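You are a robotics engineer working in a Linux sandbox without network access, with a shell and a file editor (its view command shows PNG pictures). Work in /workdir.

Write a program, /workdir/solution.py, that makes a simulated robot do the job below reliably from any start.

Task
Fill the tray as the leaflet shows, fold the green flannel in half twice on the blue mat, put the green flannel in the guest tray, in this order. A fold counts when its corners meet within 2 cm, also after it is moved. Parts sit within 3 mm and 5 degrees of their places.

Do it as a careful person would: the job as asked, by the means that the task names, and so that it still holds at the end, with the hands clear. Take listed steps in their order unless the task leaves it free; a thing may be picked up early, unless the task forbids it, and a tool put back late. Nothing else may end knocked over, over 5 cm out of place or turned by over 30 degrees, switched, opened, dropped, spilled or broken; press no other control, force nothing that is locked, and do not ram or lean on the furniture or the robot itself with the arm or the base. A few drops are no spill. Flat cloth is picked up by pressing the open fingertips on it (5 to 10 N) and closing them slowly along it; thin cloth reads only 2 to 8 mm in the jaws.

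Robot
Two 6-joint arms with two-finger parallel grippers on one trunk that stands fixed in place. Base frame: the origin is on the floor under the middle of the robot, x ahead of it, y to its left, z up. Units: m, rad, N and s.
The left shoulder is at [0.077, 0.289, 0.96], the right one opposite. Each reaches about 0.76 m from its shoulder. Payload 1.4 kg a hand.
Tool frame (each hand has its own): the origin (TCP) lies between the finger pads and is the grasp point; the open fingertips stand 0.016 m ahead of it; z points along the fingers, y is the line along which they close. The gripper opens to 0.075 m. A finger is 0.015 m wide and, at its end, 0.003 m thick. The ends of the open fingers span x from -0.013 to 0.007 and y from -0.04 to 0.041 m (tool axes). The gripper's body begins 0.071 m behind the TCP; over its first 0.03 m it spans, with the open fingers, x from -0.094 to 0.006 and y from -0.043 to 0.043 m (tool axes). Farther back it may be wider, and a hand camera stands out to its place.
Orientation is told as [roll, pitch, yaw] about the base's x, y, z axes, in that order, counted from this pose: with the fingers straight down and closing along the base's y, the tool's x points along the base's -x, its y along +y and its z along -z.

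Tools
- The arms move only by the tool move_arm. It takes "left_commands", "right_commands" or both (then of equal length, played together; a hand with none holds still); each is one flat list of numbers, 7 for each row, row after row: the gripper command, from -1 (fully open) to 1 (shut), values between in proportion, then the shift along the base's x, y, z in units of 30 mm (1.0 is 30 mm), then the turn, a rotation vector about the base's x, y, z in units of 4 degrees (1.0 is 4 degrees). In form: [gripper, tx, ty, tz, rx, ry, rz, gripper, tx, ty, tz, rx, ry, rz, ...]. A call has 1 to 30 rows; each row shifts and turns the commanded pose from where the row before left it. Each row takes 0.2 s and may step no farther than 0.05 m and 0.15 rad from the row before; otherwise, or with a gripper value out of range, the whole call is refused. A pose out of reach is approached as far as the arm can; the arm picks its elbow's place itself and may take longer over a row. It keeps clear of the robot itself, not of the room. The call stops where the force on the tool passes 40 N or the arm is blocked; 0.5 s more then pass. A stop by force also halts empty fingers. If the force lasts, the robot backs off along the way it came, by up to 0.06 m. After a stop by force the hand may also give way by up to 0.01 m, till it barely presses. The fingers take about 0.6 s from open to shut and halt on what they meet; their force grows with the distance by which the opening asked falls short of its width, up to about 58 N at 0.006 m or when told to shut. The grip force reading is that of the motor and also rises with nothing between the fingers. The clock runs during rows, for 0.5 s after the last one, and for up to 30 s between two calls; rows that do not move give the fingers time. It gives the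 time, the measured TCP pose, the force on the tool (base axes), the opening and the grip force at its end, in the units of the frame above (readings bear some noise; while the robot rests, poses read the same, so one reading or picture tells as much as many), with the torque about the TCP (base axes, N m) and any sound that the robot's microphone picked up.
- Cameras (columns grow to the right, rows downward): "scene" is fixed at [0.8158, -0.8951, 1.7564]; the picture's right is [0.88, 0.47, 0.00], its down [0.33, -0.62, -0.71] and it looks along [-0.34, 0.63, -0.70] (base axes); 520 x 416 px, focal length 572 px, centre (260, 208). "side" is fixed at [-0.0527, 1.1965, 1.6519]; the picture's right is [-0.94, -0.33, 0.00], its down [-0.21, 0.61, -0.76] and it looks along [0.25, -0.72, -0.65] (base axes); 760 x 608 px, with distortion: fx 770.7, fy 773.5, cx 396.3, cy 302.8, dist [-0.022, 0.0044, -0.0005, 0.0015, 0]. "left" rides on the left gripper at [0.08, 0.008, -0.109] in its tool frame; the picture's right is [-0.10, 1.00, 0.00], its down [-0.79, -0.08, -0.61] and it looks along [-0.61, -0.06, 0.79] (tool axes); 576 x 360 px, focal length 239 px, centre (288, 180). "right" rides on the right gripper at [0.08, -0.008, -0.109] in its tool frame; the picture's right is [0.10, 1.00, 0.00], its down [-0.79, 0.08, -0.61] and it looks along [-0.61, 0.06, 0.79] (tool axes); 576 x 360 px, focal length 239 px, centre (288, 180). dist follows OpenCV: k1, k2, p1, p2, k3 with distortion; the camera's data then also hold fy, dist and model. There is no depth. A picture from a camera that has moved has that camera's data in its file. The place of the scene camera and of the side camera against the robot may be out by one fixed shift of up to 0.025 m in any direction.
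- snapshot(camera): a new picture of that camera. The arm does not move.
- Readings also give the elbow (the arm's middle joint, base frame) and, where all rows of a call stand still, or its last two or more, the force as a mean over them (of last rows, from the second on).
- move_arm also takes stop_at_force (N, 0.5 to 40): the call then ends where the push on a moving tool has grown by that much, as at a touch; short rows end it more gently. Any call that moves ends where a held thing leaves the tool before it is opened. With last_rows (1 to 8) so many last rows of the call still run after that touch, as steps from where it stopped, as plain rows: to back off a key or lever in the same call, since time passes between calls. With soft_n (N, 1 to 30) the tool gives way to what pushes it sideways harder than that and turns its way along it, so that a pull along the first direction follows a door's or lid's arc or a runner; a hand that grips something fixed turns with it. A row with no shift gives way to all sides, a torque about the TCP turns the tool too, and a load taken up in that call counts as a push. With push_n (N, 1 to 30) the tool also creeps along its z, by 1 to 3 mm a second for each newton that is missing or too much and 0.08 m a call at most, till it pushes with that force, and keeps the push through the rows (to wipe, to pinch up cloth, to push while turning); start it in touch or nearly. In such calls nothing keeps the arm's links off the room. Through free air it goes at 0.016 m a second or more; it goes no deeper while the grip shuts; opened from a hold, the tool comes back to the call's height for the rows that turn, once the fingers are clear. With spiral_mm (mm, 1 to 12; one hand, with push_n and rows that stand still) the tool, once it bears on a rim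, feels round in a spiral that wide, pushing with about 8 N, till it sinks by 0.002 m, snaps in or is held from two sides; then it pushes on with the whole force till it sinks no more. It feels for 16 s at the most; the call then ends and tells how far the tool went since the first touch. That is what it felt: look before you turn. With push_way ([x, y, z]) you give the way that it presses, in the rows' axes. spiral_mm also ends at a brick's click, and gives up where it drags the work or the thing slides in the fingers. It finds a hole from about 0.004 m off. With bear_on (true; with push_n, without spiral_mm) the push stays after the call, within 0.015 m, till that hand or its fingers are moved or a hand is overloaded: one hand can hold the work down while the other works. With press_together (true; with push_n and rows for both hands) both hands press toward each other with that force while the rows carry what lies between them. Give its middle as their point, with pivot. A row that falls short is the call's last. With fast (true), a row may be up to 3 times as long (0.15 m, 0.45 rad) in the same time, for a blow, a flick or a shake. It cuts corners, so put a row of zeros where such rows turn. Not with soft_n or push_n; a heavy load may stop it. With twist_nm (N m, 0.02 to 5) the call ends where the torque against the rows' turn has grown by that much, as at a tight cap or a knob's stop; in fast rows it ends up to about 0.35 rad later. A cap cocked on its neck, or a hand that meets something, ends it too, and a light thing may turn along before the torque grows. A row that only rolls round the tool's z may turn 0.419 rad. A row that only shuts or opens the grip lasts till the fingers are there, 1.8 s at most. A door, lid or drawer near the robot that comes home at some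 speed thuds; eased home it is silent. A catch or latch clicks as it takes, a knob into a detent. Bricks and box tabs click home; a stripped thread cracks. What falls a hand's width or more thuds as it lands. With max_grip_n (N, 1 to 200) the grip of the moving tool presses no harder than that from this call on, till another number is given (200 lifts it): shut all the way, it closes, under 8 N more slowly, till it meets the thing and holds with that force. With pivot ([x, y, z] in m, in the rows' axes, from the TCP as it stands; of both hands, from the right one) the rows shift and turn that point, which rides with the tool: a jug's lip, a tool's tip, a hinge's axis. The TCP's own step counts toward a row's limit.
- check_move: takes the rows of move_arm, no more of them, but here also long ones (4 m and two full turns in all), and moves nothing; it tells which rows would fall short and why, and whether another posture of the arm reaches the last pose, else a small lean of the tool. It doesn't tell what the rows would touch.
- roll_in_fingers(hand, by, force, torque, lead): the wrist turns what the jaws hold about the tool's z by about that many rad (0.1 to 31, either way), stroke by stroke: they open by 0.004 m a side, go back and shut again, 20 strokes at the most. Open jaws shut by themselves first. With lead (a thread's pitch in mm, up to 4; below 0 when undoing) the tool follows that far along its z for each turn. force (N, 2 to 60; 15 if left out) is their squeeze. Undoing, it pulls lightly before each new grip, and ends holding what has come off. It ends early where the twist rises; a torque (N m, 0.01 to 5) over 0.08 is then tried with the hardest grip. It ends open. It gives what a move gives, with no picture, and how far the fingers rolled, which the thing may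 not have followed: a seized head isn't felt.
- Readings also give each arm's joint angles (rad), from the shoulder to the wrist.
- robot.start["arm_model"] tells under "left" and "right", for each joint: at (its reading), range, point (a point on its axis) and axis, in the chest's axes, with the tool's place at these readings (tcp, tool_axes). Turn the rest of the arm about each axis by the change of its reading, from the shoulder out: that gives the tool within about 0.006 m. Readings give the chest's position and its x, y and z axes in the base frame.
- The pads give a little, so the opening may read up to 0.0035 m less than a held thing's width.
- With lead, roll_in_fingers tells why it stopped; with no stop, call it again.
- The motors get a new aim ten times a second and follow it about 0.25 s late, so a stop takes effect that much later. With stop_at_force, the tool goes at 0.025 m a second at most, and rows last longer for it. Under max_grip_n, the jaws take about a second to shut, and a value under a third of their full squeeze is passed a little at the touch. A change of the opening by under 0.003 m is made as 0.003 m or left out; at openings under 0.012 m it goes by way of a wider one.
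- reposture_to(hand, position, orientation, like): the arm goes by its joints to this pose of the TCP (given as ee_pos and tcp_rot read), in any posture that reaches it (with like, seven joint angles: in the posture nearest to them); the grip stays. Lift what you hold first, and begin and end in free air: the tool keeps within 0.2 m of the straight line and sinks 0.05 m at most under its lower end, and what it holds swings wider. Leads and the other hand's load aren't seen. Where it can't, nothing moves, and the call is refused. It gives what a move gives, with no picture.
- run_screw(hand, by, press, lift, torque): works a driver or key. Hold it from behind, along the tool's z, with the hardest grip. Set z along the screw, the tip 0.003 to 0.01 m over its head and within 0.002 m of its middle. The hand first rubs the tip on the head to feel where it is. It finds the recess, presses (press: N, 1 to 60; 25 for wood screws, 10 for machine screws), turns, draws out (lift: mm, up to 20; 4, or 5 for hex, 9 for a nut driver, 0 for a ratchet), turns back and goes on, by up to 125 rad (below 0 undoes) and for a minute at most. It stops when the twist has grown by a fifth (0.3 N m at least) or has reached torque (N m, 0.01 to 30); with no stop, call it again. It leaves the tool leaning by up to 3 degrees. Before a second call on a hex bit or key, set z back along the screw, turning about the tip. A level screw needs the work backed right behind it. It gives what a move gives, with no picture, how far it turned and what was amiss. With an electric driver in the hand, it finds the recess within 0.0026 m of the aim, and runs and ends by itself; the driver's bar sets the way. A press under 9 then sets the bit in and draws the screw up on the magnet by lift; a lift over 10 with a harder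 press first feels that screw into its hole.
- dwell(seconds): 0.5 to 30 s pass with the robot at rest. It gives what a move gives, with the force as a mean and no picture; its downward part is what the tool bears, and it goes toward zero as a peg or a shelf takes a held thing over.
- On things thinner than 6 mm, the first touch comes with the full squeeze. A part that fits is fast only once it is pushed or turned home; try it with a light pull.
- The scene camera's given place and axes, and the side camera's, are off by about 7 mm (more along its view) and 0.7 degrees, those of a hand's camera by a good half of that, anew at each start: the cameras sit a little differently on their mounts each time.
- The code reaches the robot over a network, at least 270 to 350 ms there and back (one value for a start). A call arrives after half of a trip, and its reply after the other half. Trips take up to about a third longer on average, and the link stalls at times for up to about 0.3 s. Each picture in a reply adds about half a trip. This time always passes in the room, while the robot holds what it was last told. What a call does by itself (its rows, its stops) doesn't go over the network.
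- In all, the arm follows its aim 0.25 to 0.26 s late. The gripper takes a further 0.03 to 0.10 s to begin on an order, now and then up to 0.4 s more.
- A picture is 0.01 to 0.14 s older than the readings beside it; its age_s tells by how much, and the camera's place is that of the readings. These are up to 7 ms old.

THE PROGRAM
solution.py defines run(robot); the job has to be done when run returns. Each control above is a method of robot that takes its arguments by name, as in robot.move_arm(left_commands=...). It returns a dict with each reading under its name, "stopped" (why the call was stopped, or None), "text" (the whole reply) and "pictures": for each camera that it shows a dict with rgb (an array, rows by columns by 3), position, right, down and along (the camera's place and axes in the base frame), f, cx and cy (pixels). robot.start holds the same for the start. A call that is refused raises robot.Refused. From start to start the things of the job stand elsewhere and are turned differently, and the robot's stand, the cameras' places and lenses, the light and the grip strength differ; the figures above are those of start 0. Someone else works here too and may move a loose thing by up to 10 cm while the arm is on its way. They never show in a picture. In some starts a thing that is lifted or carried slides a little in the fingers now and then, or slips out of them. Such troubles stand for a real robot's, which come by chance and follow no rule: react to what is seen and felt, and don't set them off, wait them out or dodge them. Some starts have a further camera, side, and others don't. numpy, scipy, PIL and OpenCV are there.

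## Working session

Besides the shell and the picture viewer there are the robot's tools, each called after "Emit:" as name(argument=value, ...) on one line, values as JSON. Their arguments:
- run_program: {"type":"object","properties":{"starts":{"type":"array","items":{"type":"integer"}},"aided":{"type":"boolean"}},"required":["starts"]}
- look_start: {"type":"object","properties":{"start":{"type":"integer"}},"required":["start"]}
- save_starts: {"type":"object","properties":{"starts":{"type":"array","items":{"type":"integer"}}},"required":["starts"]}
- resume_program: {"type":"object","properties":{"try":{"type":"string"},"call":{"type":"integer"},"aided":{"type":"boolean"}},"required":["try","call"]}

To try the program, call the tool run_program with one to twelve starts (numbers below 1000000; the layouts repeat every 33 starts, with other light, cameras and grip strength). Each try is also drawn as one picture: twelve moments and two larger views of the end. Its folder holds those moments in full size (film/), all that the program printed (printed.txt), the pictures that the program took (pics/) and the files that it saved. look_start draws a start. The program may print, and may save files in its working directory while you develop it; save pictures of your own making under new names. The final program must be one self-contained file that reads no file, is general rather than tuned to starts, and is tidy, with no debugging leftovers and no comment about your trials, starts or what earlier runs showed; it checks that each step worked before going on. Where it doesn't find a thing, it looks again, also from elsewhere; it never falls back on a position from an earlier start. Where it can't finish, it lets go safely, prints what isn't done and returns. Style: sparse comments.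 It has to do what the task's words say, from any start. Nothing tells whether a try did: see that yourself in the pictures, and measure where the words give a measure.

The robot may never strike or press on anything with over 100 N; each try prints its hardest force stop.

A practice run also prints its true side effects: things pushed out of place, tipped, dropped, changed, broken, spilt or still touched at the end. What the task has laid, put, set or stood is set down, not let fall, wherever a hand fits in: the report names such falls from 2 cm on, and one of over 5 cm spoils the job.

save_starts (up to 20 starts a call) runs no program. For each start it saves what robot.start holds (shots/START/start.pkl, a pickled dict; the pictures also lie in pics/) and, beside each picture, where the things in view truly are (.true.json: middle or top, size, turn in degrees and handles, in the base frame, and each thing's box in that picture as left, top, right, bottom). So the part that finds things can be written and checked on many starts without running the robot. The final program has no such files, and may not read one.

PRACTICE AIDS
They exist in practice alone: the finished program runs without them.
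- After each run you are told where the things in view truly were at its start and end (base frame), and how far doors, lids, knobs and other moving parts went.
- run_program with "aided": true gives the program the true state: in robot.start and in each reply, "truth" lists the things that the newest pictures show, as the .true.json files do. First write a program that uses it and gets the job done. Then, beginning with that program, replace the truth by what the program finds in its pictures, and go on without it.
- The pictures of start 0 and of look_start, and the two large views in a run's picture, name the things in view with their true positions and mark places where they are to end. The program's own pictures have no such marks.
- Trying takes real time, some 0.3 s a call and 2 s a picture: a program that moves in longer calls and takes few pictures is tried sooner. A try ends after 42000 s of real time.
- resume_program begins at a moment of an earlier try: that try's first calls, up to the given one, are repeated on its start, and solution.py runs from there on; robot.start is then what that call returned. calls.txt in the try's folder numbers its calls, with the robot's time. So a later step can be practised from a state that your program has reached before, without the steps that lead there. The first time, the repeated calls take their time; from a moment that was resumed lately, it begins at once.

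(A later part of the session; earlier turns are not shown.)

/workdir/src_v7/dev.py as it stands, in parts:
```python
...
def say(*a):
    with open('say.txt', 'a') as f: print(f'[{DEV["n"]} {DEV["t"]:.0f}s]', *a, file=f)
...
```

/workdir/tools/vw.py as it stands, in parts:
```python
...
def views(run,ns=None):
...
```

```bash
cd /workdir/tools; python - <<'E' 2>&1 | cut -c1-900
from c1 import *
import re
txt=open('/workdir/runs/049_start100/say.txt').read()
l=re.findall(r'peek (\w+) (.*?) ids ([\d ]+)',txt)[3]
n=int(l[1].split()[0])
for v in views('049_start100',{n:1}):
    print([t for t in v.truth if t['name']=='green flannel'])
E
cd ../net; for k in 0 1; do OMP_NUM_THREADS=1 OPENBLAS_NUM_THREADS=1 nohup python train.py --name f$k --init a.pkl --real .3 --runs 045,046,047,048,049 --hold $k --steps 2500 --lr .004 > f$k.log 2>&1 & done; cat ../src/rig.py | head -330
```

```text
[{'name': 'green flannel', 'centre': [0.447, -0.108, 0.76], 'corners': [[0.359, -0.044, 0.765], [0.382, -0.195, 0.775], [0.536, -0.179, 0.763], [0.517, -0.026, 0.76]], 'top_z': 0.777, 'own_corners': [[0.362, -0.043, 0.756], [0.359, -0.044, 0.765], [0.37, -0.042, 0.772], [0.366, -0.042, 0.751]], 'lies_open': 0.26}]


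# ---------------------------------------------------------------- room to move

def box_distance(points, pose, half):
    d = np.abs((points - pose[0]) @ pose[1]) - half
    return norm(np.maximum(d, 0)) + np.minimum(d.max(-1), 0)


@functools.lru_cache(None)
def hand_balls(hand, opening):
    """The hand as balls (x, y, z, radius) in the tool's frame."""
    balls = []
    for z in (0.016, 0.012, 0.007, 0.0, -0.008, -0.016, -0.025, -0.033, -0.04, -0.048, -0.06, -0.07):
        far, thick = (np.interp(-z, -FINGER[:, 0], FINGER[:, k]) for k in (1, 2))
        for x in np.linspace(far, FINGER_NEAR, 2 + int(-far / 0.009)):
            balls += [(x, side * (opening / 2 + y), z, 0.0) for side in (-1, 1) for y in (0, thick)]
    balls += [(x, y, z, 0.008) for x in np.linspace(-0.087, -0.002, 6) for y in np.linspace(-0.04, 0.04, 6) for z in (-0.066, -0.082)]
    balls += [(-0.044, 0, z, 0.035) for z in (-0.11, -0.14, -0.17)]
    balls += [(x, 0.006 * SIDE[hand], -0.117, 0.01) for x in (0.0, 0.015, 0.03, 0.045, 0.06)]
    return np.array(balls + [(0.085, 0.008 * SIDE[hand], -0.117, 0.024)])


def link_balls(hand, q):
    shoulder, elbow, wrist, centre = chain(hand, q)[1][1:5]
    balls = [np.r_[a + (b - a) * s, 0.04] for a, b in ((shoulder, elbow), (elbow, wrist)) for s in (0.4, 0.6, 0.8, 1.0)]
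    return np.array(balls + [np.r_[wrist, 0.05], np.r_[centre, 0.05]])


BULKY_HAND = np.array([[-0.044, 0, -0.12, 0.04], [-0.044, 0, -0.07, 0.068], [-0.02, 0.025, -0.03, 0.035], [-0.02, -0.025, -0.03, 0.035],
                       [0, 0, 0, 0.025], [0.085, 0, -0.117, 0.034], [0.035, 0, -0.117, 0.025]])


def moved_balls(pose, balls):
    return np.c_[carry(pose, balls[:, :3]), balls[:, 3]]


PLATE = (np.array([0.0375, 0.0, 0.87]), np.eye(3)), np.array([0.1175, 0.42, 0.027])


def robot_distance(points):
    d = box_distance(points, *PLATE) - 0.008
    for hand in SIDE:
        d = np.minimum(d, norm(points - arm_base(hand) + [0, 0, 0.02]) - 0.07)
    return d


def tray_distance(points, tray):
    local = (points - at(tray, TABLE)) @ rz(tray[2])
    xy, z = local[..., :2], local[..., 2]
    d = box_distance(local, (np.zeros(3), np.eye(3)), np.r_[TRAY_HALF, TRAY_HIGH])
    return np.maximum(d, np.minimum(BAY_HALF - np.abs(xy - BAY).max(-1), z - BAY_FLOOR))


def floor_at(xy, tray):
    """The height of table or tray at these places."""
    local = (xy - tray[:2]) @ rz(tray[2])[:2, :2]
    return TABLE + np.where(np.all(np.abs(local - BAY) < BAY_HALF, -1), BAY_FLOOR, TRAY_HIGH) * np.all(np.abs(local) < TRAY_HALF, -1)


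def leaflet_distance(points, tray):
    x, y, z = np.moveaxis((points - at(tray, TABLE)) @ rz(tray[2]), -1, 0)
    foot = np.interp(y, (-0.25, -0.2), (0.32, 0.24))
    return np.maximum(np.maximum(0.83 * (foot - x) + 0.56 * z, y - 0.23), z - 0.27)


def laundry_distance(points, mat):
    x, y, z = np.moveaxis((points - at(mat, TABLE)) @ rz(mat[2]), -1, 0)
    return np.maximum(z - 0.06, np.minimum(0.28 - y, np.maximum(0.2 - x, -y)))


# ---------------------------------------------------------------- the robot

PARKED = {hand: (np.array([0.24, 0.56 * SIDE[hand], 0.99]), tool_rot(0.9 * SIDE[hand], 0.2)) for hand in SIDE}


def spline(waypoints, lengths, pace):
    """Rows along a chain of legs, gentle at both ends; a leg is a function of its share."""
    ends = np.cumsum(lengths)
    total = max(ends[-1], 1e-6)
    count = max(2, int(np.ceil(total / pace + min(2.0, total / pace * 2))))
    speed = np.minimum(np.minimum(np.arange(count) + 0.5, np.arange(count)[::-1] + 0.3) / 2, 1)
    out = []
    for s in np.cumsum(speed) / speed.sum() * total:
        k = min(np.searchsorted(ends, s), len(ends) - 1)
        out.append(waypoints[k](1 - (ends[k] - s) / max(lengths[k], 1e-9)))
    return out


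def stride(a, b):
    d = gap(a, b)
    return max(norm(d[:3]), 0.3 * norm(d[3:]))


class Arm:
    def __init__(self, hand, reading):
        self.hand = hand
        self.flaws = FLAW_MEAN
        self.sense, self.drift = np.zeros(6), np.zeros(6)
        self.q = None
        self.hear(reading)
        self.aim, self.unsure = self.read, True
        self.load = np.zeros((0, 4))
        self.grip = 1 - 2 * min(self.opening / JAW, 1)
        self.given_mount = compose(invert(self.read), View(reading['pictures'][hand]).given)
        self.mount, self.mounts_read = self.given_mount, 1

    def hear(self, reading):
        get = lambda name: np.array(reading[f'{self.hand}_{name}'], float)
        q = np.delete(get('joint angles'), 2)
        if self.q is not None:
            self.sense = np.clip(self.sense + (q - self.q) / 0.003 * (np.abs(q - self.q) > 0.0025), -1, 1)
        self.q = q
        self.read = get('ee_pos'), Rot.from_euler('xyz', get('tcp_rot')).as_matrix() @ DOWN
        self.opening, self.force = float(get('opening')), get('contact_force')

    @property
    def pose(self):
        return nudged(flawed(self.hand, self.flaws, self.read, self.q, self.sense)[0], self.drift)

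    def pose_at(self, q):
        return flawed(self.hand, self.flaws, fk(self.hand, q), q, np.zeros(6))[0]

    def joints_for(self, pose):
        return joints_for(self.hand, self.flaws, pose)

    def reaches(self, pose, margin=0.03):
        return slack(self.joints_for(pose)) > margin

    def command_for(self, pose):
        if not self.reaches(pose, -0.02):
            pose = self.leaning(pose, most=0.2, margin=-0.02)
        if pose is None:
            raise Trouble(f'the {self.hand} arm does not reach there')
        return fk(self.hand, self.joints_for(pose))

    def aimed_joints(self):
        q = ik(self.hand, self.aim)
        return self.q if q is None else q

    def aimed(self):
        return self.pose_at(self.aimed_joints())

    def give(self, pose):
        """How far the fingertips yield upward per newton."""
        tool, points, axes = chain(self.hand, self.joints_for(pose))
        return (cross(axes, tip_of(tool) - points)[:, 2] ** 2 / JOINT_STIFFNESS).sum()

    def leaning(self, pose, toward=None, most=1.8, margin=0.04, least=0.0):
        """The pose, leant outward about its fingertips as far as it takes to reach it; None if that does not help."""
        way = rz(facing(self.hand, pose[0]) if toward is None else toward)
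        for lean in np.arange(least, most, 0.025):
            leant = tip_pose(tip_of(pose), way @ ry(-lean) @ way.T @ pose[1])
            if self.reaches(leant, margin):
                return leant
        return None


class Rig:
    def __init__(self, robot):
        self.robot = robot
        self.arms = {hand: Arm(hand, robot.start) for hand in SIDE}
        self.cameras = [name for name in ('scene', 'side') if name in robot.start['pictures']]
        self.world = None
        self.things = []
        self.lowest, self.heap = TABLE, 0.0
        self.casts = {}
        self.stopped, self.time = None, 0.0

    def call(self, control, **arguments):
        try:
            reply = getattr(self.robot, control)(**arguments)
        except self.robot.Refused as refusal:
            for arm in self.arms.values():
                if f'{arm.hand}_commands' in arguments:
                    arm.aim, arm.unsure = arm.read, True
            raise Trouble(f'{control} was refused: {refusal}') from refusal
        for arm in self.arms.values():
            arm.hear(reply)
        self.stopped, self.time = reply['stopped'], reply['t']
        return reply

    def send(self, commands, grips=None, rest=0, **options):
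        """Play commanded poses, hand by hand; true if the call was not stopped."""
        count = max(len(poses) for poses in commands.values()) + rest
        rows = {}
        for hand, poses in commands.items():
            arm = self.arms[hand]
            poses = [arm.aim] + list(poses)
            poses += poses[-1:] * (count + 1 - len(poses))
            grip = np.broadcast_to((grips or {}).get(hand, arm.grip), count)
            rows[hand] = np.c_[grip, [gap(b, a) for a, b in zip(poses, poses[1:])]]
            arm.aim, arm.grip = poses[-1], float(grip[-1])
        sizes = np.max([np.maximum(norm(r[:, 1:4]) / 0.049, norm(r[:, 4:]) / 0.147) for r in rows.values()], 0)
        parts = (sizes / (3 if options.get('fast') else 1)).astype(int) + 1
        count = parts.sum()
        for hand, r in rows.items():
            rows[hand] = np.repeat(np.c_[r[:, 0], r[:, 1:] / parts[:, None] / np.repeat([0.03, np.radians(4)], 3)], parts, 0)
        for k in range(0, count, 30):
            reply = self.call('move_arm', **{f'{hand}_commands': r[k:k + 30].ravel().tolist() for hand, r in rows.items()}, **options)
            lost = self.stopped or 'out of reach' in reply['text']
            if lost or 'push_n' in options:
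                for hand in SIDE if self.stopped else rows:
                    self.arms[hand].aim, self.arms[hand].unsure = self.arms[hand].read, not (self.stopped and hand in rows)
            if lost:
                return False
        return True

    def follow(self, paths, pace=0.04, grips=None, rest=0, **options):
        """Move the hands together along straight legs through true poses."""
        chains = {hand: [self.arms[hand].aimed()] + list(poses) for hand, poses in paths.items()}
        legs = range(max(map(len, chains.values())) - 1)
        lengths = [max(stride(c[k], c[k + 1]) for c in chains.values()) for k in legs]
        rows = spline([lambda s, k=k: {hand: between(c[k], c[k + 1], s) for hand, c in chains.items()} for k in legs], lengths, pace)
        return self.send({hand: [self.arms[hand].command_for(row[hand]) for row in rows] for hand in paths}, grips, rest, **options)

    def line(self, arm, *poses, pace=0.03, opening=None, **options):
        grips = None if opening is None else {arm.hand: 1 - 2 * opening / JAW}
        return self.follow({arm.hand: poses}, pace, grips, **options)

    def swing(self, arm, joints, pace=0.04, opening=None, **options):
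        """Move through joint postures."""
        if arm.unsure:
            self.anchor(arm)
        arm.drift = np.zeros(6)
        qs = [arm.aimed_joints()] + list(joints)
        dense = [a + (b - a) * s for a, b in zip(qs, qs[1:]) for s in np.linspace(0, 1, 8, endpoint=False)] + qs[-1:]
        poses = [fk(arm.hand, q) for q in dense]
        legs = [lambda s, a=a, b=b: fk(arm.hand, a + (b - a) * s) for a, b in zip(dense, dense[1:])]
        rows = spline(legs, [stride(a, b) for a, b in zip(poses, poses[1:])], pace)
        return self.send({arm.hand: rows}, None if opening is None else {arm.hand: 1 - 2 * opening / JAW}, **options)

    def anchor(self, arm):
        """Make the commanded pose a known one."""
        p, R = arm.aim = arm.read
        arm.unsure = False
        with contextlib.suppress(Trouble):
            self.call('reposture_to', hand=arm.hand, position=p.tolist(), orientation=Rot.from_matrix(R @ DOWN).as_euler('xyz').tolist())

    def clearance(self, arm, qs, opening=None, floor=None, ignore=(), load=True, alone=False):
        """The least room that arm, hand and load have in these postures."""
        shape = hand_balls(arm.hand, round(max(arm.opening, 0) if opening is None else opening, 3))
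        shape = np.vstack([shape, arm.load]) if load else shape
        hand = np.vstack([moved_balls(arm.pose_at(q), shape) for q in qs])
        links = np.vstack([link_balls(arm.hand, q) for q in qs])
        balls = np.vstack([hand, links])
        points, tray = balls[:, :3], self.world.tray
        rooms = [tray_distance(points, tray), leaflet_distance(points, tray), laundry_distance(points, self.world.mat)]
        rooms += [thing.distance(points) for thing in self.things if thing not in ignore and thing.base is not arm]
        rooms.append(points[:, 2] - (self.lowest if floor is None else floor))
        if self.heap:
            rooms.append(box_distance(points, flat_pose(self.world.mat), np.r_[MAT_HALF - 0.02, self.heap]))
        room = min((np.min(rooms, 0) - balls[:, 3]).min(), (robot_distance(hand[:, :3]) - hand[:, 3]).min())
        if alone:
            return room
        other = next(a for a in self.arms.values() if a is not arm)
        other_links = link_balls(other.hand, other.q)
        other_balls = np.vstack([moved_balls(other.pose, BULKY_HAND), other_links])
        between_arms = (norm(points[:, None] - other_balls[:, :3]) - other_balls[:, 3] - balls[:, 3:]).min() - 0.02
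        return min(room, between_arms, norm(links[:, None, :3] - other_links[:, :3]).min() - 0.17)

    def way(self, arm, start, goal, opening=None):
        """Postures that lead from one to the other with room to spare, or None."""
        wanted = min(0.025, self.clearance(arm, [start], opening), self.clearance(arm, [goal], opening)) - 0.003

        def raised(q, z, inward):
            p, R = arm.pose_at(q)
            p = at(p[:2] + inward * unit(arm_base(arm.hand)[:2] - p[:2]), max(p[2], TABLE + z))
            pose = arm.leaning((p, R), most=1.0)
            return pose and arm.joints_for(pose)

        routes = [[]]
        for inward, z in itertools.product((0, 0.06, -0.06), (0.1, 0.14, 0.18, 0.24, 0.3)):
            a, b = raised(start, z, inward), raised(goal, z, inward)
            routes += [[a], [b], [a, b]]
        for route in routes:
            if any(q is None for q in route):
                continue
            qs = [start] + route + [goal]
            steps = [max(2, int(stride(fk(arm.hand, a), fk(arm.hand, b)) / 0.015)) for a, b in zip(qs, qs[1:])]
            dense = [a + (b - a) * s for a, b, n in zip(qs, qs[1:], steps) for s in np.arange(1, n + 1) / n]
            if all(self.clearance(arm, dense[k::3], opening) > wanted for k in range(min(3, len(dense)))):
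                return qs[1:]
        return None

    def travel(self, arm, pose, opening=None, pace=0.042, **options):
        goal = arm.joints_for(pose)
        if slack(goal) < 0:
            raise Trouble(f'the {arm.hand} arm does not reach there')
        widest = max(arm.opening, opening or 0)
        route = self.way(arm, arm.aimed_joints(), goal, widest)
        if route is None:
            raise Trouble(f'no free way for the {arm.hand} arm')
        return self.swing(arm, route, pace, opening, **options)

    def park(self, arm):
        for _ in range(3):
            with contextlib.suppress(Trouble):
                if self.travel(arm, PARKED[arm.hand]):
                    return
            higher = arm.leaning(shifted(arm.pose, 0.03 * UP), most=0.5, margin=0.0)
            if higher:
                self.line(arm, higher)
        raise Trouble(f'the {arm.hand} arm cannot get back')

    def jaws(self, arm, opening, rows=1, **options):
        widths = np.linspace(arm.opening, opening, rows + 1)[1:]
        return self.send({arm.hand: [arm.aim] * rows}, {arm.hand: 1 - 2 * widths / JAW}, **options)

    def picture(self, camera):
        view = View(self.robot.snapshot(camera=camera)['pictures'][camera])
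        view.camera = camera
        if camera in self.arms:
            arm = self.arms[camera]
            arm.mounts_read += 1
            arm.given_mount = between(arm.given_mount, compose(invert(arm.read), view.given), 1 / arm.mounts_read)
            view.hand, view.opening = camera, arm.opening
            view.state = compose(view.given, invert(arm.given_mount)), arm.q, arm.sense
        return view

    def place_view(self, view):
        arm = self.arms[view.hand]
        view.mount = arm.mount
        view.mask_gripper(arm.mount, view.opening)
        free = view.free.copy()
        view.tray_met = self.world.sight(view, [solid for thing in self.things for solid in thing.solids()])
        view.tool = compose(view.pose, invert(arm.mount))
        self.balance(view)
        view.free = free
        for each in self.arms.values():
```

```bash
cd /workdir; grep -B7 "lower half" runs/049_start104/say.txt runs/049_start100/say.txt runs/049_start114/say.txt -h | grep -E "laid|near taken|stretched" | cut -c1-230; echo; grep -h station runs/049_start{104,100,114,108,77}/say.txt | cut -c1-100; grep -B6 -A3 "has no room" runs/049_start108/say.txt runs/049_start114/say.txt -h | cut -c1-230 | head -24
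```

```text
[363 985s] near taken | T ((360,237,19),(449,289,22),(611,433,3),(392,506,12)) open 0.57 | l 3 (1,-7,-1) w7.0 | r 0 (-2,-16,5) w5.5
[366 992s] stretched 282 266 | T ((283,266,319),(303,258,66),(296,571,50),(297,539,316)) open 0.11 | l 3 (4,-6,-2) w6.7 | r 0 (-8,-13,-0) w5.5
[371 1001s] laid [None (404,564)] | T ((458,262,97),(441,250,3),(406,564,4),(471,535,89)) open 0.44 | l 3 (2,-8,-1) w6.7 | r 0 (-5,-15,-0) w5.2
[374 1004s] laid [None (404,561)] | T ((490,261,105),(442,246,3),(407,560,4),(504,534,98)) open 0.48 | l 3 (2,-10,-1) w6.7 | r 0 (-4,-17,-1) w5.2
[376 1010s] stretched 282 267 | T ((284,265,316),(277,260,60),(284,574,48),(295,537,313)) open 0.12 | l 3 (2,-8,-3) w6.7 | r 0 (-8,-12,-0) w5.5
[381 1018s] laid [None (400,571)] | T ((458,265,97),(419,255,3),(401,572,4),(469,538,90)) open 0.46 | l 3 (1,-8,-1) w6.7 | r 0 (-4,-15,-1) w5.2
[384 1021s] laid [None (402,568)] | T ((495,264,105),(425,253,3),(407,570,4),(510,537,99)) open 0.5 | l 3 (4,-9,1) w6.7 | r 0 (-5,-17,-2) w5.2
[687 1827s] near taken | T ((584,401,11),(397,421,25),(415,133,24),(639,162,22)) open 0.62 | l 1 (1,12,12) w6.1 | r 2 (5,-12,5) w4.6
[690 1835s] stretched 282 276 | T ((283,454,40),(273,458,329),(282,164,318),(324,147,61)) open 0.12 | l 1 (-4,10,12) w4.6 | r 2 (-3,-8,2) w4.4
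[695 1843s] laid [None (350,444)] | T ((351,446,3),(455,459,101),(458,161,100),(457,188,3)) open 0.5 | l 1 (0,12,12) w4.6 | r 2 (-3,-9,4) w4.4
[698 1846s] laid [None (351,444)] | T ((351,446,3),(491,463,112),(487,162,100),(457,188,3)) open 0.52 | l 1 (-0,12,12) w4.6 | r 2 (-3,-9,3) w4.4
[700 1852s] stretched 282 277 | T ((289,454,38),(274,458,330),(284,164,319),(305,141,63)) open 0.11 | l 1 (-4,11,12) w4.4 | r 2 (-4,-6,3) w4.4
[705 1860s] laid [None (350,443)] | T ((351,445,3),(456,460,102),(460,159,99),(434,147,3)) open 0.51 | l 1 (0,13,11) w4.4 | r 2 (-2,-9,4) w4.4
[708 1864s] laid [None (350,443)] | T ((351,445,3),(491,464,112),(487,163,100),(434,147,3)) open 0.54 | l 1 (-0,12,12) w4.4 | r 2 (-3,-9,3) w4.4
[293 787s] near taken | T ((296,287,42),(378,266,9),(489,532,9),(340,580,16)) open 0.58 | l 3 (3,7,8) w3.8 | r 0 (-2,-18,19) w6.6
[296 794s] stretched 282 275 | T ((227,268,334),(249,248,67),(276,556,40),(226,568,320)) open 0.14 | l 3 (-4,5,9) w3.8 | r 0 (-9,-20,14) w6.5
[301 802s] laid [None (315,552)] | T ((399,272,113),(376,242,4),(315,553,3),(405,571,94)) open 0.48 | l 3 (-1,8,8) w3.7 | r 0 (-12,-19,15) w6.5
[304 805s] laid [None (314,552)] | T ((428,271,112),(377,242,4),(316,553,3),(440,572,105)) open 0.52 | l 3 (1,6,8) w3.7 | r 0 (-12,-20,14) w6.4
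[306 810s] stretched 282 276 | T ((227,265,332),(231,247,68),(212,560,38),(228,568,323)) open 0.11 | l 3 (-2,5,9) w3.7 | r 0 (-11,-22,12) w6.5
[311 819s] laid [None (316,553)] | T ((402,265,105),(378,242,4),(316,553,3),(406,567,95)) open 0.49 | l 3 (-1,7,8) w3.6 | r 0 (-10,-22,13) w6.2
[314 822s] laid [None (314,553)] | T ((427,268,114),(377,242,4),(315,553,3),(439,572,105)) open 0.52 | l 3 (-0,7,8) w3.6 | r 0 (-12,-23,11) w6.2
[340 887s] near taken | T ((330,265,45),(334,240,17),(301,556,9),(488,519,23)) open 0.48 | l 2 (0,12,-1) w3.8 | r 1 (3,-18,0) w4.4
[343 895s] stretched 282 282 | T ((239,284,347),(232,269,313),(226,578,315),(328,437,99)) open 0.23 | l 2 (-3,12,2) w3.8 | r 1 (-8,-15,-5) w4.2
[348 903s] laid [None None] | T ((404,289,118),(412,265,88),(407,578,86),(505,425,3)) open 0.34 | l 2 (-1,12,-0) w3.7 | r 1 (-3,-17,-1) w4.1
[351 906s] laid [None None] | T ((428,292,127),(438,270,97),(439,583,96),(501,426,3)) open 0.26 | l 2 (-1,13,-0) w3.7 | r 1 (-4,-16,-1) w4.1
[353 911s] stretched 282 282 | T ((241,285,349),(233,270,313),(227,578,314),(295,439,96)) open 0.19 | l 2 (-3,12,2) w3.8 | r 1 (-7,-14,-4) w4.0
[358 920s] laid [None None] | T ((404,291,120),(413,265,88),(406,578,86),(468,442,3)) open 0.33 | l 2 (-0,12,1) w3.7 | r 1 (-3,-17,-1) w4.0
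[361 922s] laid [None None] | T ((430,296,136),(440,272,103),(439,585,96),(468,444,3)) open 0.25 | l 2 (-1,13,0) w3.7 | r 1 (-3,-17,-2) w4.0

[28 54s] station [0.3495 0.2483] [0.3295 0.2363]
[28 54s] station [0.3774 0.145 ] [0.3214 0.044 ]
[28 53s] station [0.295  0.2603] [0.1692 0.2483]
[28 54s] station [0.295 0.194] [0.2208 0.146 ]
[558 1039s] station [0.295  0.2426] [0.1819 0.1906]
[377 1024s] trailed True 743 | T ((478,221,114),(351,211,3),(335,526,3),(522,467,8)) open 0.6 | r 0 (-4,-10,-3) w5.8
[382 1041s] SURVEY [(57,17) (42,332)] 743 | T ((478,221,114),(351,211,3),(335,526,3),(522,467,8)) open 0.6
[391 1067s] near taken | T ((476,175,18),(374,206,24),(356,516,14),(503,468,8)) open 0.59 | l 2 (1,10,-1) w4.3 | r 1 (2,-14,7) w5.1
[394 1074s] stretched 282 278 | T ((214,210,37),(232,207,326),(233,506,322),(260,513,53)) open 0.12 | l 2 (-4,9,-0) w4.3 | r 1 (-6,-12,6) w4.9
[399 1083s] laid [(303,218) (330,528)] | T ((302,217,10),(409,205,100),(411,508,95),(329,528,3)) open 0.54 | l 2 (-2,11,-1) w4.3 | r 1 (-4,-14,6) w4.9
[402 1090s] down [(1,5,25) (-0,-2,21)] ((2,6,8),(-1,-6,2)) | T ((301,217,10),(316,210,31),(371,521,19),(329,528,3)) open 0.48 | l 2 (-0,11,-2) w4.3 | r 1 (-6,-13,6) w4.9
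[403 1097s] TROUBLE Trouble('the right hand has no room') [fold_twice fold_once glide glide] | T ((301,217,10),(316,210,31),(371,521,19),(329,528,3)) open 0.48
[414 1120s] SURVEY None 527 | T ((296,217,5),(288,218,8),(319,525,4),(328,528,3)) open 0.5
[419 1132s] TROUBLE Trouble('the flannel is not in the fingers') [fold_twice lay_out spread take_tail pick] | T ((296,217,5),(288,218,8),(319,525,4),(328,528,3)) open 0.5
[428 1147s] SURVEY None 528 | T ((297,218,5),(288,218,8),(318,523,6),(329,526,3)) open 0.49
--
[506 1359s] laid [(370,257) (329,569)] | T ((329,569,3),(411,562,90),(396,258,84),(369,257,6)) open 0.48 | l 1 (-1,1,-2) w5.2 | r 2 (-15,-25,-4) w6.7
[509 1365s] down [(-1,7,25) (-2,-11,20)] ((-2,6,3),(-3,-8,-3)) | T ((329,569,3),(371,553,16),(390,245,25),(369,257,6)) open 0.47 | l 1 (0,1,-4) w5.0 | r 2 (-14,-25,-0) w6.7
[519 1388s] strip ((71,-19),(220,13),(176,329),(29,310)) | T ((329,569,3),(349,556,8),(381,248,7),(368,257,6)) open 0.47
[525 1399s] end taken | T ((341,552,35),(349,538,26),(380,252,7),(367,262,6)) open 0.42 | l 1 (-49,11,14) w8.3
[529 1416s] still corner (367,253) (0,12) | T ((348,446,108),(355,454,100),(380,252,7),(367,262,6)) open 0.34 | l 1 (-51,-19,6) w4.6
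[531 1420s] down2 (-1,1,37) 400 | T ((368,270,39),(347,275,24),(380,252,7),(367,262,6)) open 0.25 | l 0 (-57,-28,2) w4.6
[532 1422s] TROUBLE Trouble('the left hand has no room') [fold_twice fold_again glide] | T ((368,270,39),(347,275,24),(380,252,7),(367,262,6)) open 0.25
[541 1438s] SURVEY None 257 | T ((358,273,25),(345,279,9),(379,252,7),(367,262,6)) open 0.25
[547 1449s] picked top (85,-8) False | T ((362,295,40),(347,292,24),(380,254,7),(368,263,6)) open 0.24 | l 0 (-26,-10,-7) w7.4
[551 1465s] kite 244 (121,90) True False | T ((505,571,19),(487,573,15),(303,443,10),(318,462,6)) open 0.41 | l 0 (-26,6,-7) w7.1
```

```bash
cd /workdir; sed -n 330,400p src/rig.py; cat src/outline.py
```

```text
        for each in self.arms.values():
            each.flaws = self.world.flaws(each.hand)
        arm.drift = np.zeros(6)
        arm.drift = gap(view.tool, arm.pose)
        return view

    def balance(self, view):
        """Take out the camera's colour cast, as judged by the mat."""
        logs = np.log(cv2.GaussianBlur(view.colour, (0, 0), 0.8))
        hues = logs[..., 1:2] - logs[..., ::2]
        spots = np.array(list(itertools.product(np.linspace(-0.95, 0.95, 40), repeat=2))) * MAT_HALF
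        spots = carry(flat_pose(self.world.mat), np.c_[spots, np.zeros(len(spots))])
        uv = view.project(spots[view.local(spots)[:, 2] > 0.05])
        found = sample(hues, np.vstack([uv[view.sees(uv)], [0, 0]]))[:-1]
        found = found[found[:, 0] - found[:, 1] > 0.2]
        casts = self.casts.setdefault(view.camera, [])
        if len(found) > 150:
            casts.append(np.median(found, 0) - MAT_HUES)
        view.hues = hues - (np.median(casts, 0) if casts else np.zeros(2)).astype(np.float32)

    def look(self, arm):
        return self.place_view(self.picture(arm.hand))

    def inspect(self, arm, target, distance, leans=(0.0, 1.2), swerves=(0, 0.5, -0.5), spin=0.0, opening=JAW):
        """Look at a place from as steeply above as the arm can."""
        for lean, swerve in itertools.product(np.arange(*leans, 0.1), swerves):
            pose = watching(arm.hand, target, distance, lean, spin, swerve)
            q = arm.joints_for(pose)
            if slack(q) > 0.05 and self.clearance(arm, [q], opening) > 0.02:
                self.travel(arm, pose, opening)
                return self.look(arm)
        raise Trouble(f'the {arm.hand} hand finds no place to look from')


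def facing(hand, point):
    return bearing(point[:2] - arm_base(hand)[:2])


def watching(hand, target, distance, lean, spin=0.0, swerve=0.0, off_axis=0.33):
    """The tool pose whose camera sees the target from that far, in the clear part of its picture."""
    R = tool_rot(facing(hand, target) + swerve, lean, spin)
    return target - R @ (np.array([0.08, 0, -0.109]) + distance * np.array([-np.sin(off_axis), 0, np.cos(off_axis)])), R


# ---------------------------------------------------------------- seeing the flannel

SHEET = 0.31


def greenness(view):
    gr, gb = view.hues[..., 0], view.hues[..., 1]
    return np.minimum(np.minimum(gr, gb - 0.04), gr + 0.8 * gb - 0.17)


def greyness(view):
    grey = (norm(view.hues - np.float32([-0.04, 0.06])) < 0.11) | ((view.light < 0.2 * np.median(view.light)) & (greenness(view) < 0))
    return cv2.dilate(cv2.morphologyEx(grey.astype(np.uint8), cv2.MORPH_OPEN, np.ones((5, 5))), np.ones((3, 3)))


def cloth_map(views, points):
    """For points in the room: whether the views all show flannel there, and whether none of them sees the place."""
    score = np.full(points.shape[:-1], np.inf, np.float32)
    for view in views:
        uv = view.project(points)
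        seen = view.sees(uv) & (view.local(points)[..., 2] > 0.03) & (sample(greyness(view), uv) == 0)
        score = np.where(seen, np.minimum(score, sample(greenness(view), uv)), score)
    hidden = np.isinf(score)
    return cv2.morphologyEx(((score > 0) & ~hidden).astype(np.uint8), cv2.MORPH_OPEN, np.ones((3, 3))), hidden


def main_patch(mask, cell=None):
    """The biggest patch of a mask, or the fair-sized one that comes nearest to a cell."""
    count, labels, stats, _ = cv2.connectedComponentsWithStats(mask)
    areas = np.r_[0, stats[1:, cv2.CC_STAT_AREA]]
    cells = np.argwhere(areas[labels] > 150)
    if cell is None or not len(cells):
        return (labels == max(areas.argmax(), 1)).astype(np.uint8)
    return (labels == labels[tuple(cells[norm(cells - cell).argmin()])]).astype(np.uint8)


def fit_line(points):
    centre = points.mean(0)
    _, spread, axes = np.linalg.svd(points - centre, full_matrices=False)
    return centre, axes[0] * np.sign(axes[0] @ (points[-1] - points[0])), spread[1] / np.sqrt(len(points))


def cross2(a, b):
    return a[..., 0] * b[..., 1] - a[..., 1] * b[..., 0]


def left_of(way):
    return np.array([-way[1], way[0]])


def towards(angle):
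    return np.array([np.cos(angle), np.sin(angle)])


class Corner:
    """A bend of the outline, with lines fitted to its two legs."""

    def __init__(self, outline, k):
        count = len(outline.points)
        legs = [fit_line(outline.points[(k + way * np.arange(5, 24)) % count]) for way in (1, -1)]
        (a, self.first, bent_a), (b, self.second, bent_b) = legs
        self.angle = np.arctan2(cross2(self.first, self.second), self.first @ self.second) % (2 * np.pi)
        self.inward = unit(self.first + self.second) if self.angle < 2.4 else -outline.normals[k]
        meeting = a + self.first * cross2(b - a, self.second) / max(cross2(self.first, self.second), 0.1)
        self.blunt = norm(outline.points - meeting).min()
        self.bent = max(bent_a, bent_b)
        self.seen = not outline.hidden[(k + np.arange(-15, 16)) % count].any()
        self.square = self.seen and abs(self.angle - np.pi / 2) < 0.3 and self.blunt < 0.0095 and self.bent < 0.002
        self.tip = meeting + 0.004 * self.inward if self.square else outline.points[k]


class Outline:
    """The flannel's outline from above, counterclockwise."""

    STEP = 0.002

    def __init__(self, world, views, height=0.005, near=None):
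        self.origin = world.mat[:2] - MAT_HALF - [0.1, 0.28]
        xs, ys = (o + self.STEP * np.arange(n) for o, n in zip(self.origin, (320, 470)))
        cloth, self.unseen = cloth_map(views, np.stack(np.broadcast_arrays(xs[:, None], ys[None], TABLE + height), -1))
        patch = main_patch(cloth, None if near is None else (near - self.origin) / self.STEP)
        self.mask = ndimage.binary_fill_holes(patch).astype(np.uint8)
        self.area = self.mask.sum() * self.STEP ** 2
        self.found = self.area > 0.002
        if not self.found:
            return
        cells = max(cv2.findContours(self.mask, cv2.RETR_EXTERNAL, cv2.CHAIN_APPROX_NONE)[0], key=len)[:, 0, ::-1]
        if cross2(cells, np.roll(cells, -1, 0)).sum() < 0:
            cells = cells[::-1]
        ring = ndimage.gaussian_filter1d(self.origin + self.STEP * cells, 1.0, axis=0, mode='wrap')
        lengths = np.r_[0, np.cumsum(norm(np.roll(ring, -1, 0) - ring))]
        marks = np.arange(0, lengths[-1], self.STEP)
        points = np.column_stack([np.interp(marks, lengths[:-1], ring[:, k], period=lengths[-1]) for k in (0, 1)])
        self.normals = unit(np.roll(points, 4, 0) - np.roll(points, -4, 0))[:, ::-1] * [-1, 1]
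        self.points = points + 0.5 * self.STEP * self.normals
        self.hidden = self.lookup(ndimage.binary_dilation(self.unseen, iterations=2), self.points)
        self.inside = self.origin + self.STEP * np.argwhere(self.mask)
        self.centre = self.inside.mean(0)

    def lookup(self, grid, points):
        i, j = np.clip(np.round((points - self.origin) / self.STEP).astype(int), 0, np.array(grid.shape) - 1).T
        return grid[i, j]

    def corners(self):
        back, on = self.points - np.roll(self.points, 9, 0), np.roll(self.points, -9, 0) - self.points
        bend = np.arctan2(cross2(back, on), (back * on).sum(1))
        return [Corner(self, k) for k in np.flatnonzero((bend > 0.7) & (bend == ndimage.maximum_filter1d(bend, 21, mode='wrap')))]

    def grips(self, merit):
        """Places on the rim to pinch, best first; corners, and square ones above all, count for more."""
        rated = [(merit(c.tip) + (0.06 if c.square else 0.02), c) for c in self.corners()]
        rated += [(merit(self.points[k]), Corner(self, k)) for k in range(0, len(self.points), 12)]
        return [corner for _, corner in sorted(rated, key=lambda pair: -pair[0]) if corner.seen]

    def corner_near(self, spot, inward, within):
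        """The square corner that opens that way, near a spot; or None."""
        corners = self.corners() if self.found else []
        fitting = [c for c in corners if c.square and c.inward @ unit(inward) > 0.85 and norm(c.tip - spot) < within]
        return min(fitting, key=lambda c: norm(c.tip - spot), default=None)

    def near_edge(self):
        """The corners at the right and left end of a whole edge that lies toward the robot, or None."""
        for right, left in itertools.permutations([c for c in self.corners() if c.square], 2):
            along = unit(left.tip - right.tip)
            ahead = -left_of(along)
            gaps = norm(self.points[:, None] - np.linspace(right.tip, left.tip, 9)).min(0)
            straight = ((self.points - right.tip) @ ahead).min() > -0.045 and gaps.max() < 0.045
            square = min(right.inward @ unit(ahead + along), left.inward @ unit(ahead - along)) > 0.85
            if -0.04 < norm(left.tip - right.tip) - SHEET < 0.018 and along[1] > 0.8 and straight and square and self.area > 0.48 * SHEET ** 2:
                return right, left
        return None

    def quad(self):
        """Where lines along its four sides meet: near right, far right, far left, near left."""
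        yaw = wrap(np.radians(cv2.minAreaRect(self.points.astype(np.float32))[2]), np.pi / 2)
        lines = []
        for k in range(4):
            out = towards(yaw + (k - 1) * np.pi / 2)
            along = self.points @ left_of(out)
            middle = np.abs(along - (along.max() + along.min()) / 2) < np.ptp(along) / 2 - 0.02
            side = middle & ~self.hidden & (self.normals @ out > 0.8) & ((self.points - self.centre) @ out > 0)
            if side.sum() < 15:
                raise Trouble('the folded flannel has no four sides')
            lines.append(fit_line(self.points[side])[:2])
        return np.array([a + u * cross2(b - a, v) / cross2(u, v) for (a, u), (b, v) in zip(lines[-1:] + lines, lines)])
```

```bash
cd /workdir/net; tail -2 s.log f0.log f1.log | cut -c1-150; ps aux | grep "train.py --name" | grep -v grep | wc -l; export OMP_NUM_THREADS=1 OPENBLAS_NUM_THREADS=1; python fuse.py s 046,047,048,049; python fuse2.py s | cut -c1-200; cat ../src/setup.py | head -90; grep -n "def \|^class " ../src/fill.py
```

```text
2
122 Counter({4: 78, 3: 26, 2: 17, 1: 1})
{} n 122 bias -0.3 mad 1.0 sd 2.9 nll 0.250 err [0.9 1.3 1.  0.8] 0.30:37/53 0.50:36/45 0.70:29/34 0.90:19/20 of 38


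# ---------------------------------------------------------------- getting the bearings

def get_bearings(rig):
    """Find mat and tray, and learn from them where the hands and their cameras truly are."""
    for hand, arm in rig.arms.items():
        rig.swing(arm, [ik(hand, PARKED[hand])], opening=JAW)
    views = [rig.picture(camera) for camera in rig.cameras]
    scans = [(scan_table(v, False, (0.45, 0.0), (0.25, 0.3)), scan_table(v, True, (0.47, 0.35), (0.25, 0.4))) for v in views]
    (tray, _), (mat, _) = max(scans, key=lambda scan: scan[0][1] + scan[1][1])
    rig.world = World(tray, mat)
    for hand, arm in rig.arms.items():
        for k, (offset, distance, lean, spin, swerve) in enumerate((((0.0, 0.06), 0.36, 0.15, 0, 0), ((0.03, 0.0), 0.3, 0.2, 0.9, -0.3),
                                                                    ((0.0, 0.05), 0.3, 0.2, -0.9, 0.3), ((0.06, 0.0), 0.27, 0.55, 0, 0))):
            for more in np.arange(0, 0.6, 0.1):
                pose = watching(hand, at(rig.world.tray[:2] + offset, TABLE + 0.02), distance, lean + more, spin, swerve)
                pose[0][2] = max(pose[0][2], 0.9)
                if arm.reaches(pose, 0.08):
                    break
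            rig.swing(arm, [arm.joints_for(pose)], rest=1)
            view = rig.picture(hand)
            if k == 0:
                arm.mount = fit_mount([view, View(rig.robot.start['pictures'][hand])], arm.given_mount)
            rig.place_view(view)
        stretched = np.array([-SIDE[hand] * facing(hand, rig.world.tray) - 0.25, 0.95, 0.6, 1.43, np.pi / 2, 0.0])
        rig.swing(arm, [stretched], rest=1)
        rig.look(arm)
        rig.swing(arm, [ik(hand, PARKED[hand])])
    return views
14:class Filler:
15:    def __init__(self, rig):
22:    def screens(self, part):
25:    def set_down(self, part, pose):
31:    def accept(self, part, fit):
35:    def forget(self, part):
39:    def refit(self, part, views, shift=0.003, least=FOUND):
47:    def examine(self, target, first=None, count=2):
61:    def find_tray(self):
73:    def survey(self, lookouts=LOOKOUTS):
90:    def free_spots(self, leftmost):
97:    def glance_for(self, part, views, spots):
103:    def search_for(self, part, views, spots):
122:    def steer(self, arm, offset, goal, gain=0.8):
133:    def aloft(self, arm, tool, least, opening=None):
147:    def rise(self, arm, least=0.02):
151:    def close_in(self, part, move):
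158:        def goal(rise):
183:    def take(self, part, move):
203:    def note_load(self, part, arm):
207:    def holds(self, move):
210:    def watch_hold(self, part, move):
222:        def fitted(guess, slide, pivot, rock):
238:    def lower(self, part, move):
243:        def goal(rise, aside=0):
246:        def to(rise, aside=0):
249:        def settle(rises, aside=0):
281:    def release(self, part, move):
296:    def check(self, part, views):
316:    def put_back(self, part, move):
336:    def shift(self, part, move):
354:    def seat(self, part):
385:    def make_room(self, part):
395:    def review(self):
405:    def fill(self):tail: option used in invalid context -- 2
```

```bash
cd /workdir/net; pkill -f "train.py --name f"; export OMP_NUM_THREADS=1 OPENBLAS_NUM_THREADS=1; tail -n 1 s.log | cut -c1-150; for k in 0 1; do nohup python train.py --name g$k --init s.pkl --real .3 --runs 045,046,047,048,049 --hold $k --steps 2000 --lr .004 > g$k.log 2>&1 & done; sed -n 1,135p ../src/fill.py; sed -n 293,430p ../src/fill.py
```

```text
60000 7600s [2.81 3.01 2.5  2.12] real nll [3.03 4.31 2.98 2.52] med [1.6 4.8 1.4 0.9]


# ---------------------------------------------------------------- filling the tray

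ABOVE_PARTS = TABLE + 0.085
# Where to look for parts: the hand, the place relative to the tray, the hand's spin.
LOOKOUTS = (('right', (-0.14, -0.19), 0), ('right', (-0.15, -0.33), 0), ('right', (-0.02, -0.23), 0), ('right', (0.06, -0.2), 1),
            ('right', (0.06, -0.25), -1), ('right', (0.21, -0.2), 0))
ELSEWHERE = (('right', (-0.16, -0.27), 1), ('right', (-0.16, -0.27), -1), ('right', (0.02, -0.34), 0), ('right', (0.2, -0.32), 0),
             ('right', (0.1, -0.12), 0), ('right', (-0.08, -0.05), 0), ('left', (-0.1, -0.05), 0), ('left', (0.08, -0.05), 0),
             ('left', (0.2, 0.06), 0), ('left', (-0.05, 0.18), 0))


class Filler:
    def __init__(self, rig):
        self.rig = rig
        self.tray = Fixtures(rig.world)
        self.parts = kit(self.tray)

    # ---- finding

    def screens(self, part):
        return [self.tray] + [thing for thing in self.rig.things if thing is not part]

    def set_down(self, part, pose):
        on_tray = floor_at(pose[0][:2], self.rig.world.tray) > TABLE
        part.put(pose, self.tray if on_tray else None)
        if part not in self.rig.things:
            self.rig.things.append(part)

    def accept(self, part, fit):
        self.set_down(part, fit.pose)
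        part.yaw_doubt = np.hypot(np.sqrt(fit.spread[5, 5]), 0.005)

    def forget(self, part):
        part.base, part.seated = None, False
        self.rig.things = [thing for thing in self.rig.things if thing is not part]

    def refit(self, part, views, shift=0.003, least=FOUND):
        """Follow a resting part over a short way; None if it is out of sight."""
        fit = Fit(part.shape, part.pose, views, resting_doubt(part.shape, part.pose, shift, part.yaw_doubt), self.screens(part))
        note('refit', self, part, fit)
        if fit.merit > least:
            self.accept(part, fit)
        return bool(fit.merit > least) if fit.seen > 0.4 or fit.merit > least else None

    def examine(self, target, first=None, count=2):
        """Close views of a place from several sides."""
        rig, views = self.rig, []
        for arm in sorted(rig.arms.values(), key=lambda arm: (arm is not first, norm(target - arm_base(arm.hand)))):
            for side in (1, -1):
                for swerve, distance in itertools.product((0.8, 0.55, 0.3, 0.1), (0.19, 0.23, 0.28, 0.34)):
                    with contextlib.suppress(Trouble):
                        views.append(rig.inspect(arm, target, distance, (0.1, 0.85), (side * swerve,)))
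                        break
            rig.park(arm)
            if len(views) >= count:
                break
        return views

    def find_tray(self):
        """Look anew where the tray stands, in case it has been pushed."""
        rig, world = self.rig, self.rig.world
        arm, before = rig.arms['right'], world.tray.copy()
        world.tray_may_move(0.005)
        view = rig.inspect(arm, carry(self.tray.pose, at((0.02, 0), 0.02)), 0.34)
        note('tray', self, self.parts[0], str(view.tray_met), world.tray - before)
        if (view.tray_met or 0) < 0.3:
            world.tray_may_move(0.004, scan_table(view, False, before[:2], (0.12, 0.12))[0])
            if (rig.look(arm).tray_met or 0) < 0.3:
                world.tray_may_move(0.004, before)

    def survey(self, lookouts=LOOKOUTS):
        """Find the parts that are not yet in their places."""
        rig, views = self.rig, []
        for hand, places in itertools.groupby(lookouts, key=lambda lookout: lookout[0]):
            for _, offset, spin in places:
                with contextlib.suppress(Trouble):
                    views.append(rig.inspect(rig.arms[hand], carry(self.tray.pose, at(offset, 0.02)), 0.31, spin=spin))
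            rig.park(rig.arms[hand])
        loose = sorted((part for part in self.parts if not part.seated), key=lambda part: part.shape in (POT, TUBE, LID))
        for part in loose:
            if part in rig.things and self.refit(part, views) is False:
                self.forget(part)
        for search in (self.glance_for, self.search_for):
            for part in loose:
                if part not in rig.things:
                    search(part, views, self.free_spots(0.12 if lookouts is LOOKOUTS else 0.27))

    def free_spots(self, leftmost):
        rig = self.rig
        xy = rig.world.tray[:2] + np.mgrid[-0.27:0.33:0.003, -0.42:leftmost:0.003].reshape(2, -1).T
        spots = np.c_[xy, floor_at(xy, rig.world.tray)]
        rooms = [thing.distance(spots + 0.005 * UP) - 0.005 for thing in rig.things] + [leaflet_distance(spots, rig.world.tray) + 0.02]
        return spots[np.min(rooms, 0) > 0]

    def glance_for(self, part, views, spots):
        fit = first_sure(standing_fits(part.shape, views, spots, self.screens(part)))
        note('found', self, part, fit)
        if fit.merit > SURE:
            self.accept(part, fit)

    def search_for(self, part, views, spots):
        """Look for a part in any attitude, and take a closer look at what seems to be it."""
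        shape, screens = part.shape, self.screens(part)
        seats = [shifted(part.seat, rise * UP) for rise in (0, 0.007)] if part.host is self.tray or part.host.seated else []
        for closer in range(3):
            by_seat = (Fit(shape, seat, views, free_doubt(shape, seat, 0.005, 0.2), screens, (9, 7, 5, 4, 3, 3)) for seat in seats)
            fit = first_sure(itertools.chain(standing_fits(shape, views, spots, screens), by_seat, fallen_fits(shape, views, spots, screens)))
            if fit.merit < SURE:
                others = (shifted(fit.pose, rise * UP) for rise in (0, -0.012, 0.012))
                fit = first_sure(itertools.chain([fit], (Fit(shape, p, views, free_doubt(shape, p, 0.008, 0.2), screens, (9, 7, 5, 4, 3, 3)) for p in others)))
            note('searched', self, part, fit)
            if closer and fit.merit > FOUND:
                return self.accept(part, fit)
            if closer == 2 or fit.merit < 0.08:
                return None
            views = views + self.examine(carry(fit.pose, shape.middle))

    # ---- moving

    def steer(self, arm, offset, goal, gain=0.8):
        """Move the aim by what a frame on the tool misses of its goal, never far from the hand; gives what it misses then."""
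        miss = gap(goal, compose(arm.pose, offset))
        step = np.where(np.abs(miss) > [0.004, 0.004, 0.004, 0.03, 0.03, 0.03], 1.0, gain) * miss
        aim = compose(nudged(compose(arm.aimed(), offset), step), invert(offset))
        lead = aim[0] - arm.pose[0]
        aim = shifted(aim, np.clip(lead, [-0.014, -0.014, -0.022], [0.014, 0.014, 0.03]) - lead)
        if not self.rig.line(arm, aim, pace=0.012, rest=1):
            raise Trouble(f'the {arm.hand} hand was stopped')
        return gap(goal, compose(arm.pose, offset))

    def aloft(self, arm, tool, least, opening=None):
        """The lowest pose over this one from which the hand can travel."""
        best = (-1.0, None)
        rig.lowest = ABOVE_PARTS
        self.rise(arm, max(part.top - arm.pose[0][2] + 0.025, 0.02))

    def check(self, part, views):
        """See whether the part sits in its place."""
        shape, screens = part.shape, self.screens(part)
        seat = min(part.copies(part.seat), key=lambda pose: norm(gap(pose, part.pose)))
        free = Fit(shape, seat, views, free_doubt(shape, seat, 0.004, 0.12), screens, (9, 6, 4, 3, 2, 2))
        upright = nudged(seat, gap(free.pose, seat) * [1, 1, 0, 0, 0, 1])
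        home = max((Fit(shape, pose, views, resting_doubt(shape, pose, 0.002, 0.2), screens) for pose in (seat, upright)), key=lambda fit: fit.met)
        fit = free if free.met > home.met + 0.1 else home
        off = gap(fit.pose, seat)
        note('check', self, part, fit, off, [home, free])
        if fit.merit < FOLLOWED:
            self.forget(part)
            return
        self.accept(part, fit)
        leeway = (3 if shape is CANDLE else 1) * (1 + 0.15 * max(part.placings - 1, 0))
        errors = norm(off[:2]) / (0.002 if shape is SOAP else 0.003), off[2] / 0.0028, tilt_of(fit.pose) / 0.06, off[5] / 0.05 * (not shape.is_round)
        part.seated = np.abs(errors).max() < leeway
        if part.seated:
            self.set_down(part, between(seat, nudged(seat, gap(home.pose, seat) * [1, 1, 0, 0, 0, 1]), 0.5))

    def put_back(self, part, move):
        """After a mishap: set down what is still held, and get the hand out of the way."""
        rig, arm = self.rig, move.arm
        if part.base is arm and self.holds(move):
            move.goal, move.rest, move.seats = move.start, move.start, False
            with contextlib.suppress(Trouble):
                self.lower(part, move)
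                self.release(part, move)
        if part.base is arm and self.holds(move):
            below = carry(part.pose, part.shape.points)
            drop = (below[:, 2] - floor_at(below[:, :2], rig.world.tray)).min()
            rig.line(arm, shifted(arm.pose, -drop * UP), pace=0.01, stop_at_force=12)
        if arm.grip > 0.99:
            rig.jaws(arm, min(arm.opening + 0.014, JAW), 3)
        if part.base is arm:
            self.forget(part)
        arm.load, rig.lowest = np.zeros((0, 4)), ABOVE_PARTS
        self.rise(arm)
        rig.park(arm)

    def shift(self, part, move):
        """Carry out one lift; true if it went as planned."""
        try:
            self.take(part, move)
            if not self.lower(part, move):
                raise Trouble(f'the {part.name} does not go in')
            self.release(part, move)
        except Trouble as trouble:
            note('trouble', self, part, trouble)
            self.put_back(part, move)
            self.find_tray()
            self.survey()
            return False
        part.placings += move.seats
        if not move.seats:
            self.rig.park(move.arm)
        return True

    def seat(self, part):
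        """Get one part into its place, whatever has become of it on the way."""
        rig, wary, arm = self.rig, True, None
        for _ in range(14):
            for lookouts in (LOOKOUTS, ELSEWHERE, LOOKOUTS + ELSEWHERE):
                if part not in rig.things:
                    self.survey(lookouts)
            if part not in rig.things:
                return
            middle, count = carry(part.pose, part.shape.middle), 3 if part.shape is TUBE else 2
            if norm(part.pose[0] - part.seat[0]) < 0.012:
                self.check(part, self.examine(middle, arm, count))
            elif not part.shape.is_round:
                part.yaw_doubt = 0.1
                if self.refit(part, self.examine(middle, None, count)) is False:
                    self.forget(part)
            if part.seated:
                return
            if part not in rig.things:
                continue
            fallen = has_fallen(part.pose)
            move = Planner(rig, part).first_move(wary)
            note('plan', self, part, move)
            if move is None:
                if not self.make_room(part):
                    return
            elif self.shift(part, move):
                wary, arm = fallen or move.seats, move.arm
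            else:
                wary = True

    def make_room(self, part):
        """Take the nearest loose neighbour to the bay."""
        loose = [thing for thing in self.rig.things if thing is not part and not thing.seated and thing.base is None]
        for other in sorted(loose, key=lambda thing: norm(thing.pose[0] - part.pose[0]))[:3]:
            move = Planner(self.rig, other).to_stop(other.pose)
            if move and norm(other.pose[0] - part.pose[0]) < 0.15:
                self.shift(other, move)
                return True
        return False

    def review(self):
        """Look once more at all that has been seated and is not covered."""
        views = [view for y in (0.04, -0.04) for view in self.examine(carry(self.tray.pose, at((0.11, y), 0.05)))]
        for part in self.parts:
            if part.seated and part.shape not in (CANDLE, POT, DISH):
                fit = Fit(part.shape, part.pose, views, resting_doubt(part.shape, part.pose, 0.002, 0.05), self.screens(part))
                note('review', self, part, fit, gap(fit.pose, part.seat))
                if fit.seen > 0.4 and (fit.merit < FOLLOWED or norm(gap(fit.pose, part.pose)[:2]) > 0.003):
                    part.seated = False

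    def fill(self):
        """Seat the parts in the leaflet's order; of its first four, those behind the tray go first."""
        self.rig.lowest, self.rig.heap = ABOVE_PARTS, 0.05
        self.survey()
        behind = [part for part in self.parts[:4] if part in self.rig.things and carry(invert(self.tray.pose), part.pose[0])[1] > -0.14]
        for round_ in range(2):
            if round_:
                self.review()
            for part in behind + [part for part in self.parts if part not in behind]:
                if not part.seated:
                    note('next', self, part)
                    self.seat(part)
                if not round_ and not part.seated and (part not in self.rig.things or norm(part.pose[0] - part.seat[0]) > 0.012):
                    raise Trouble(f'the {part.name} could not be put in its place')
```

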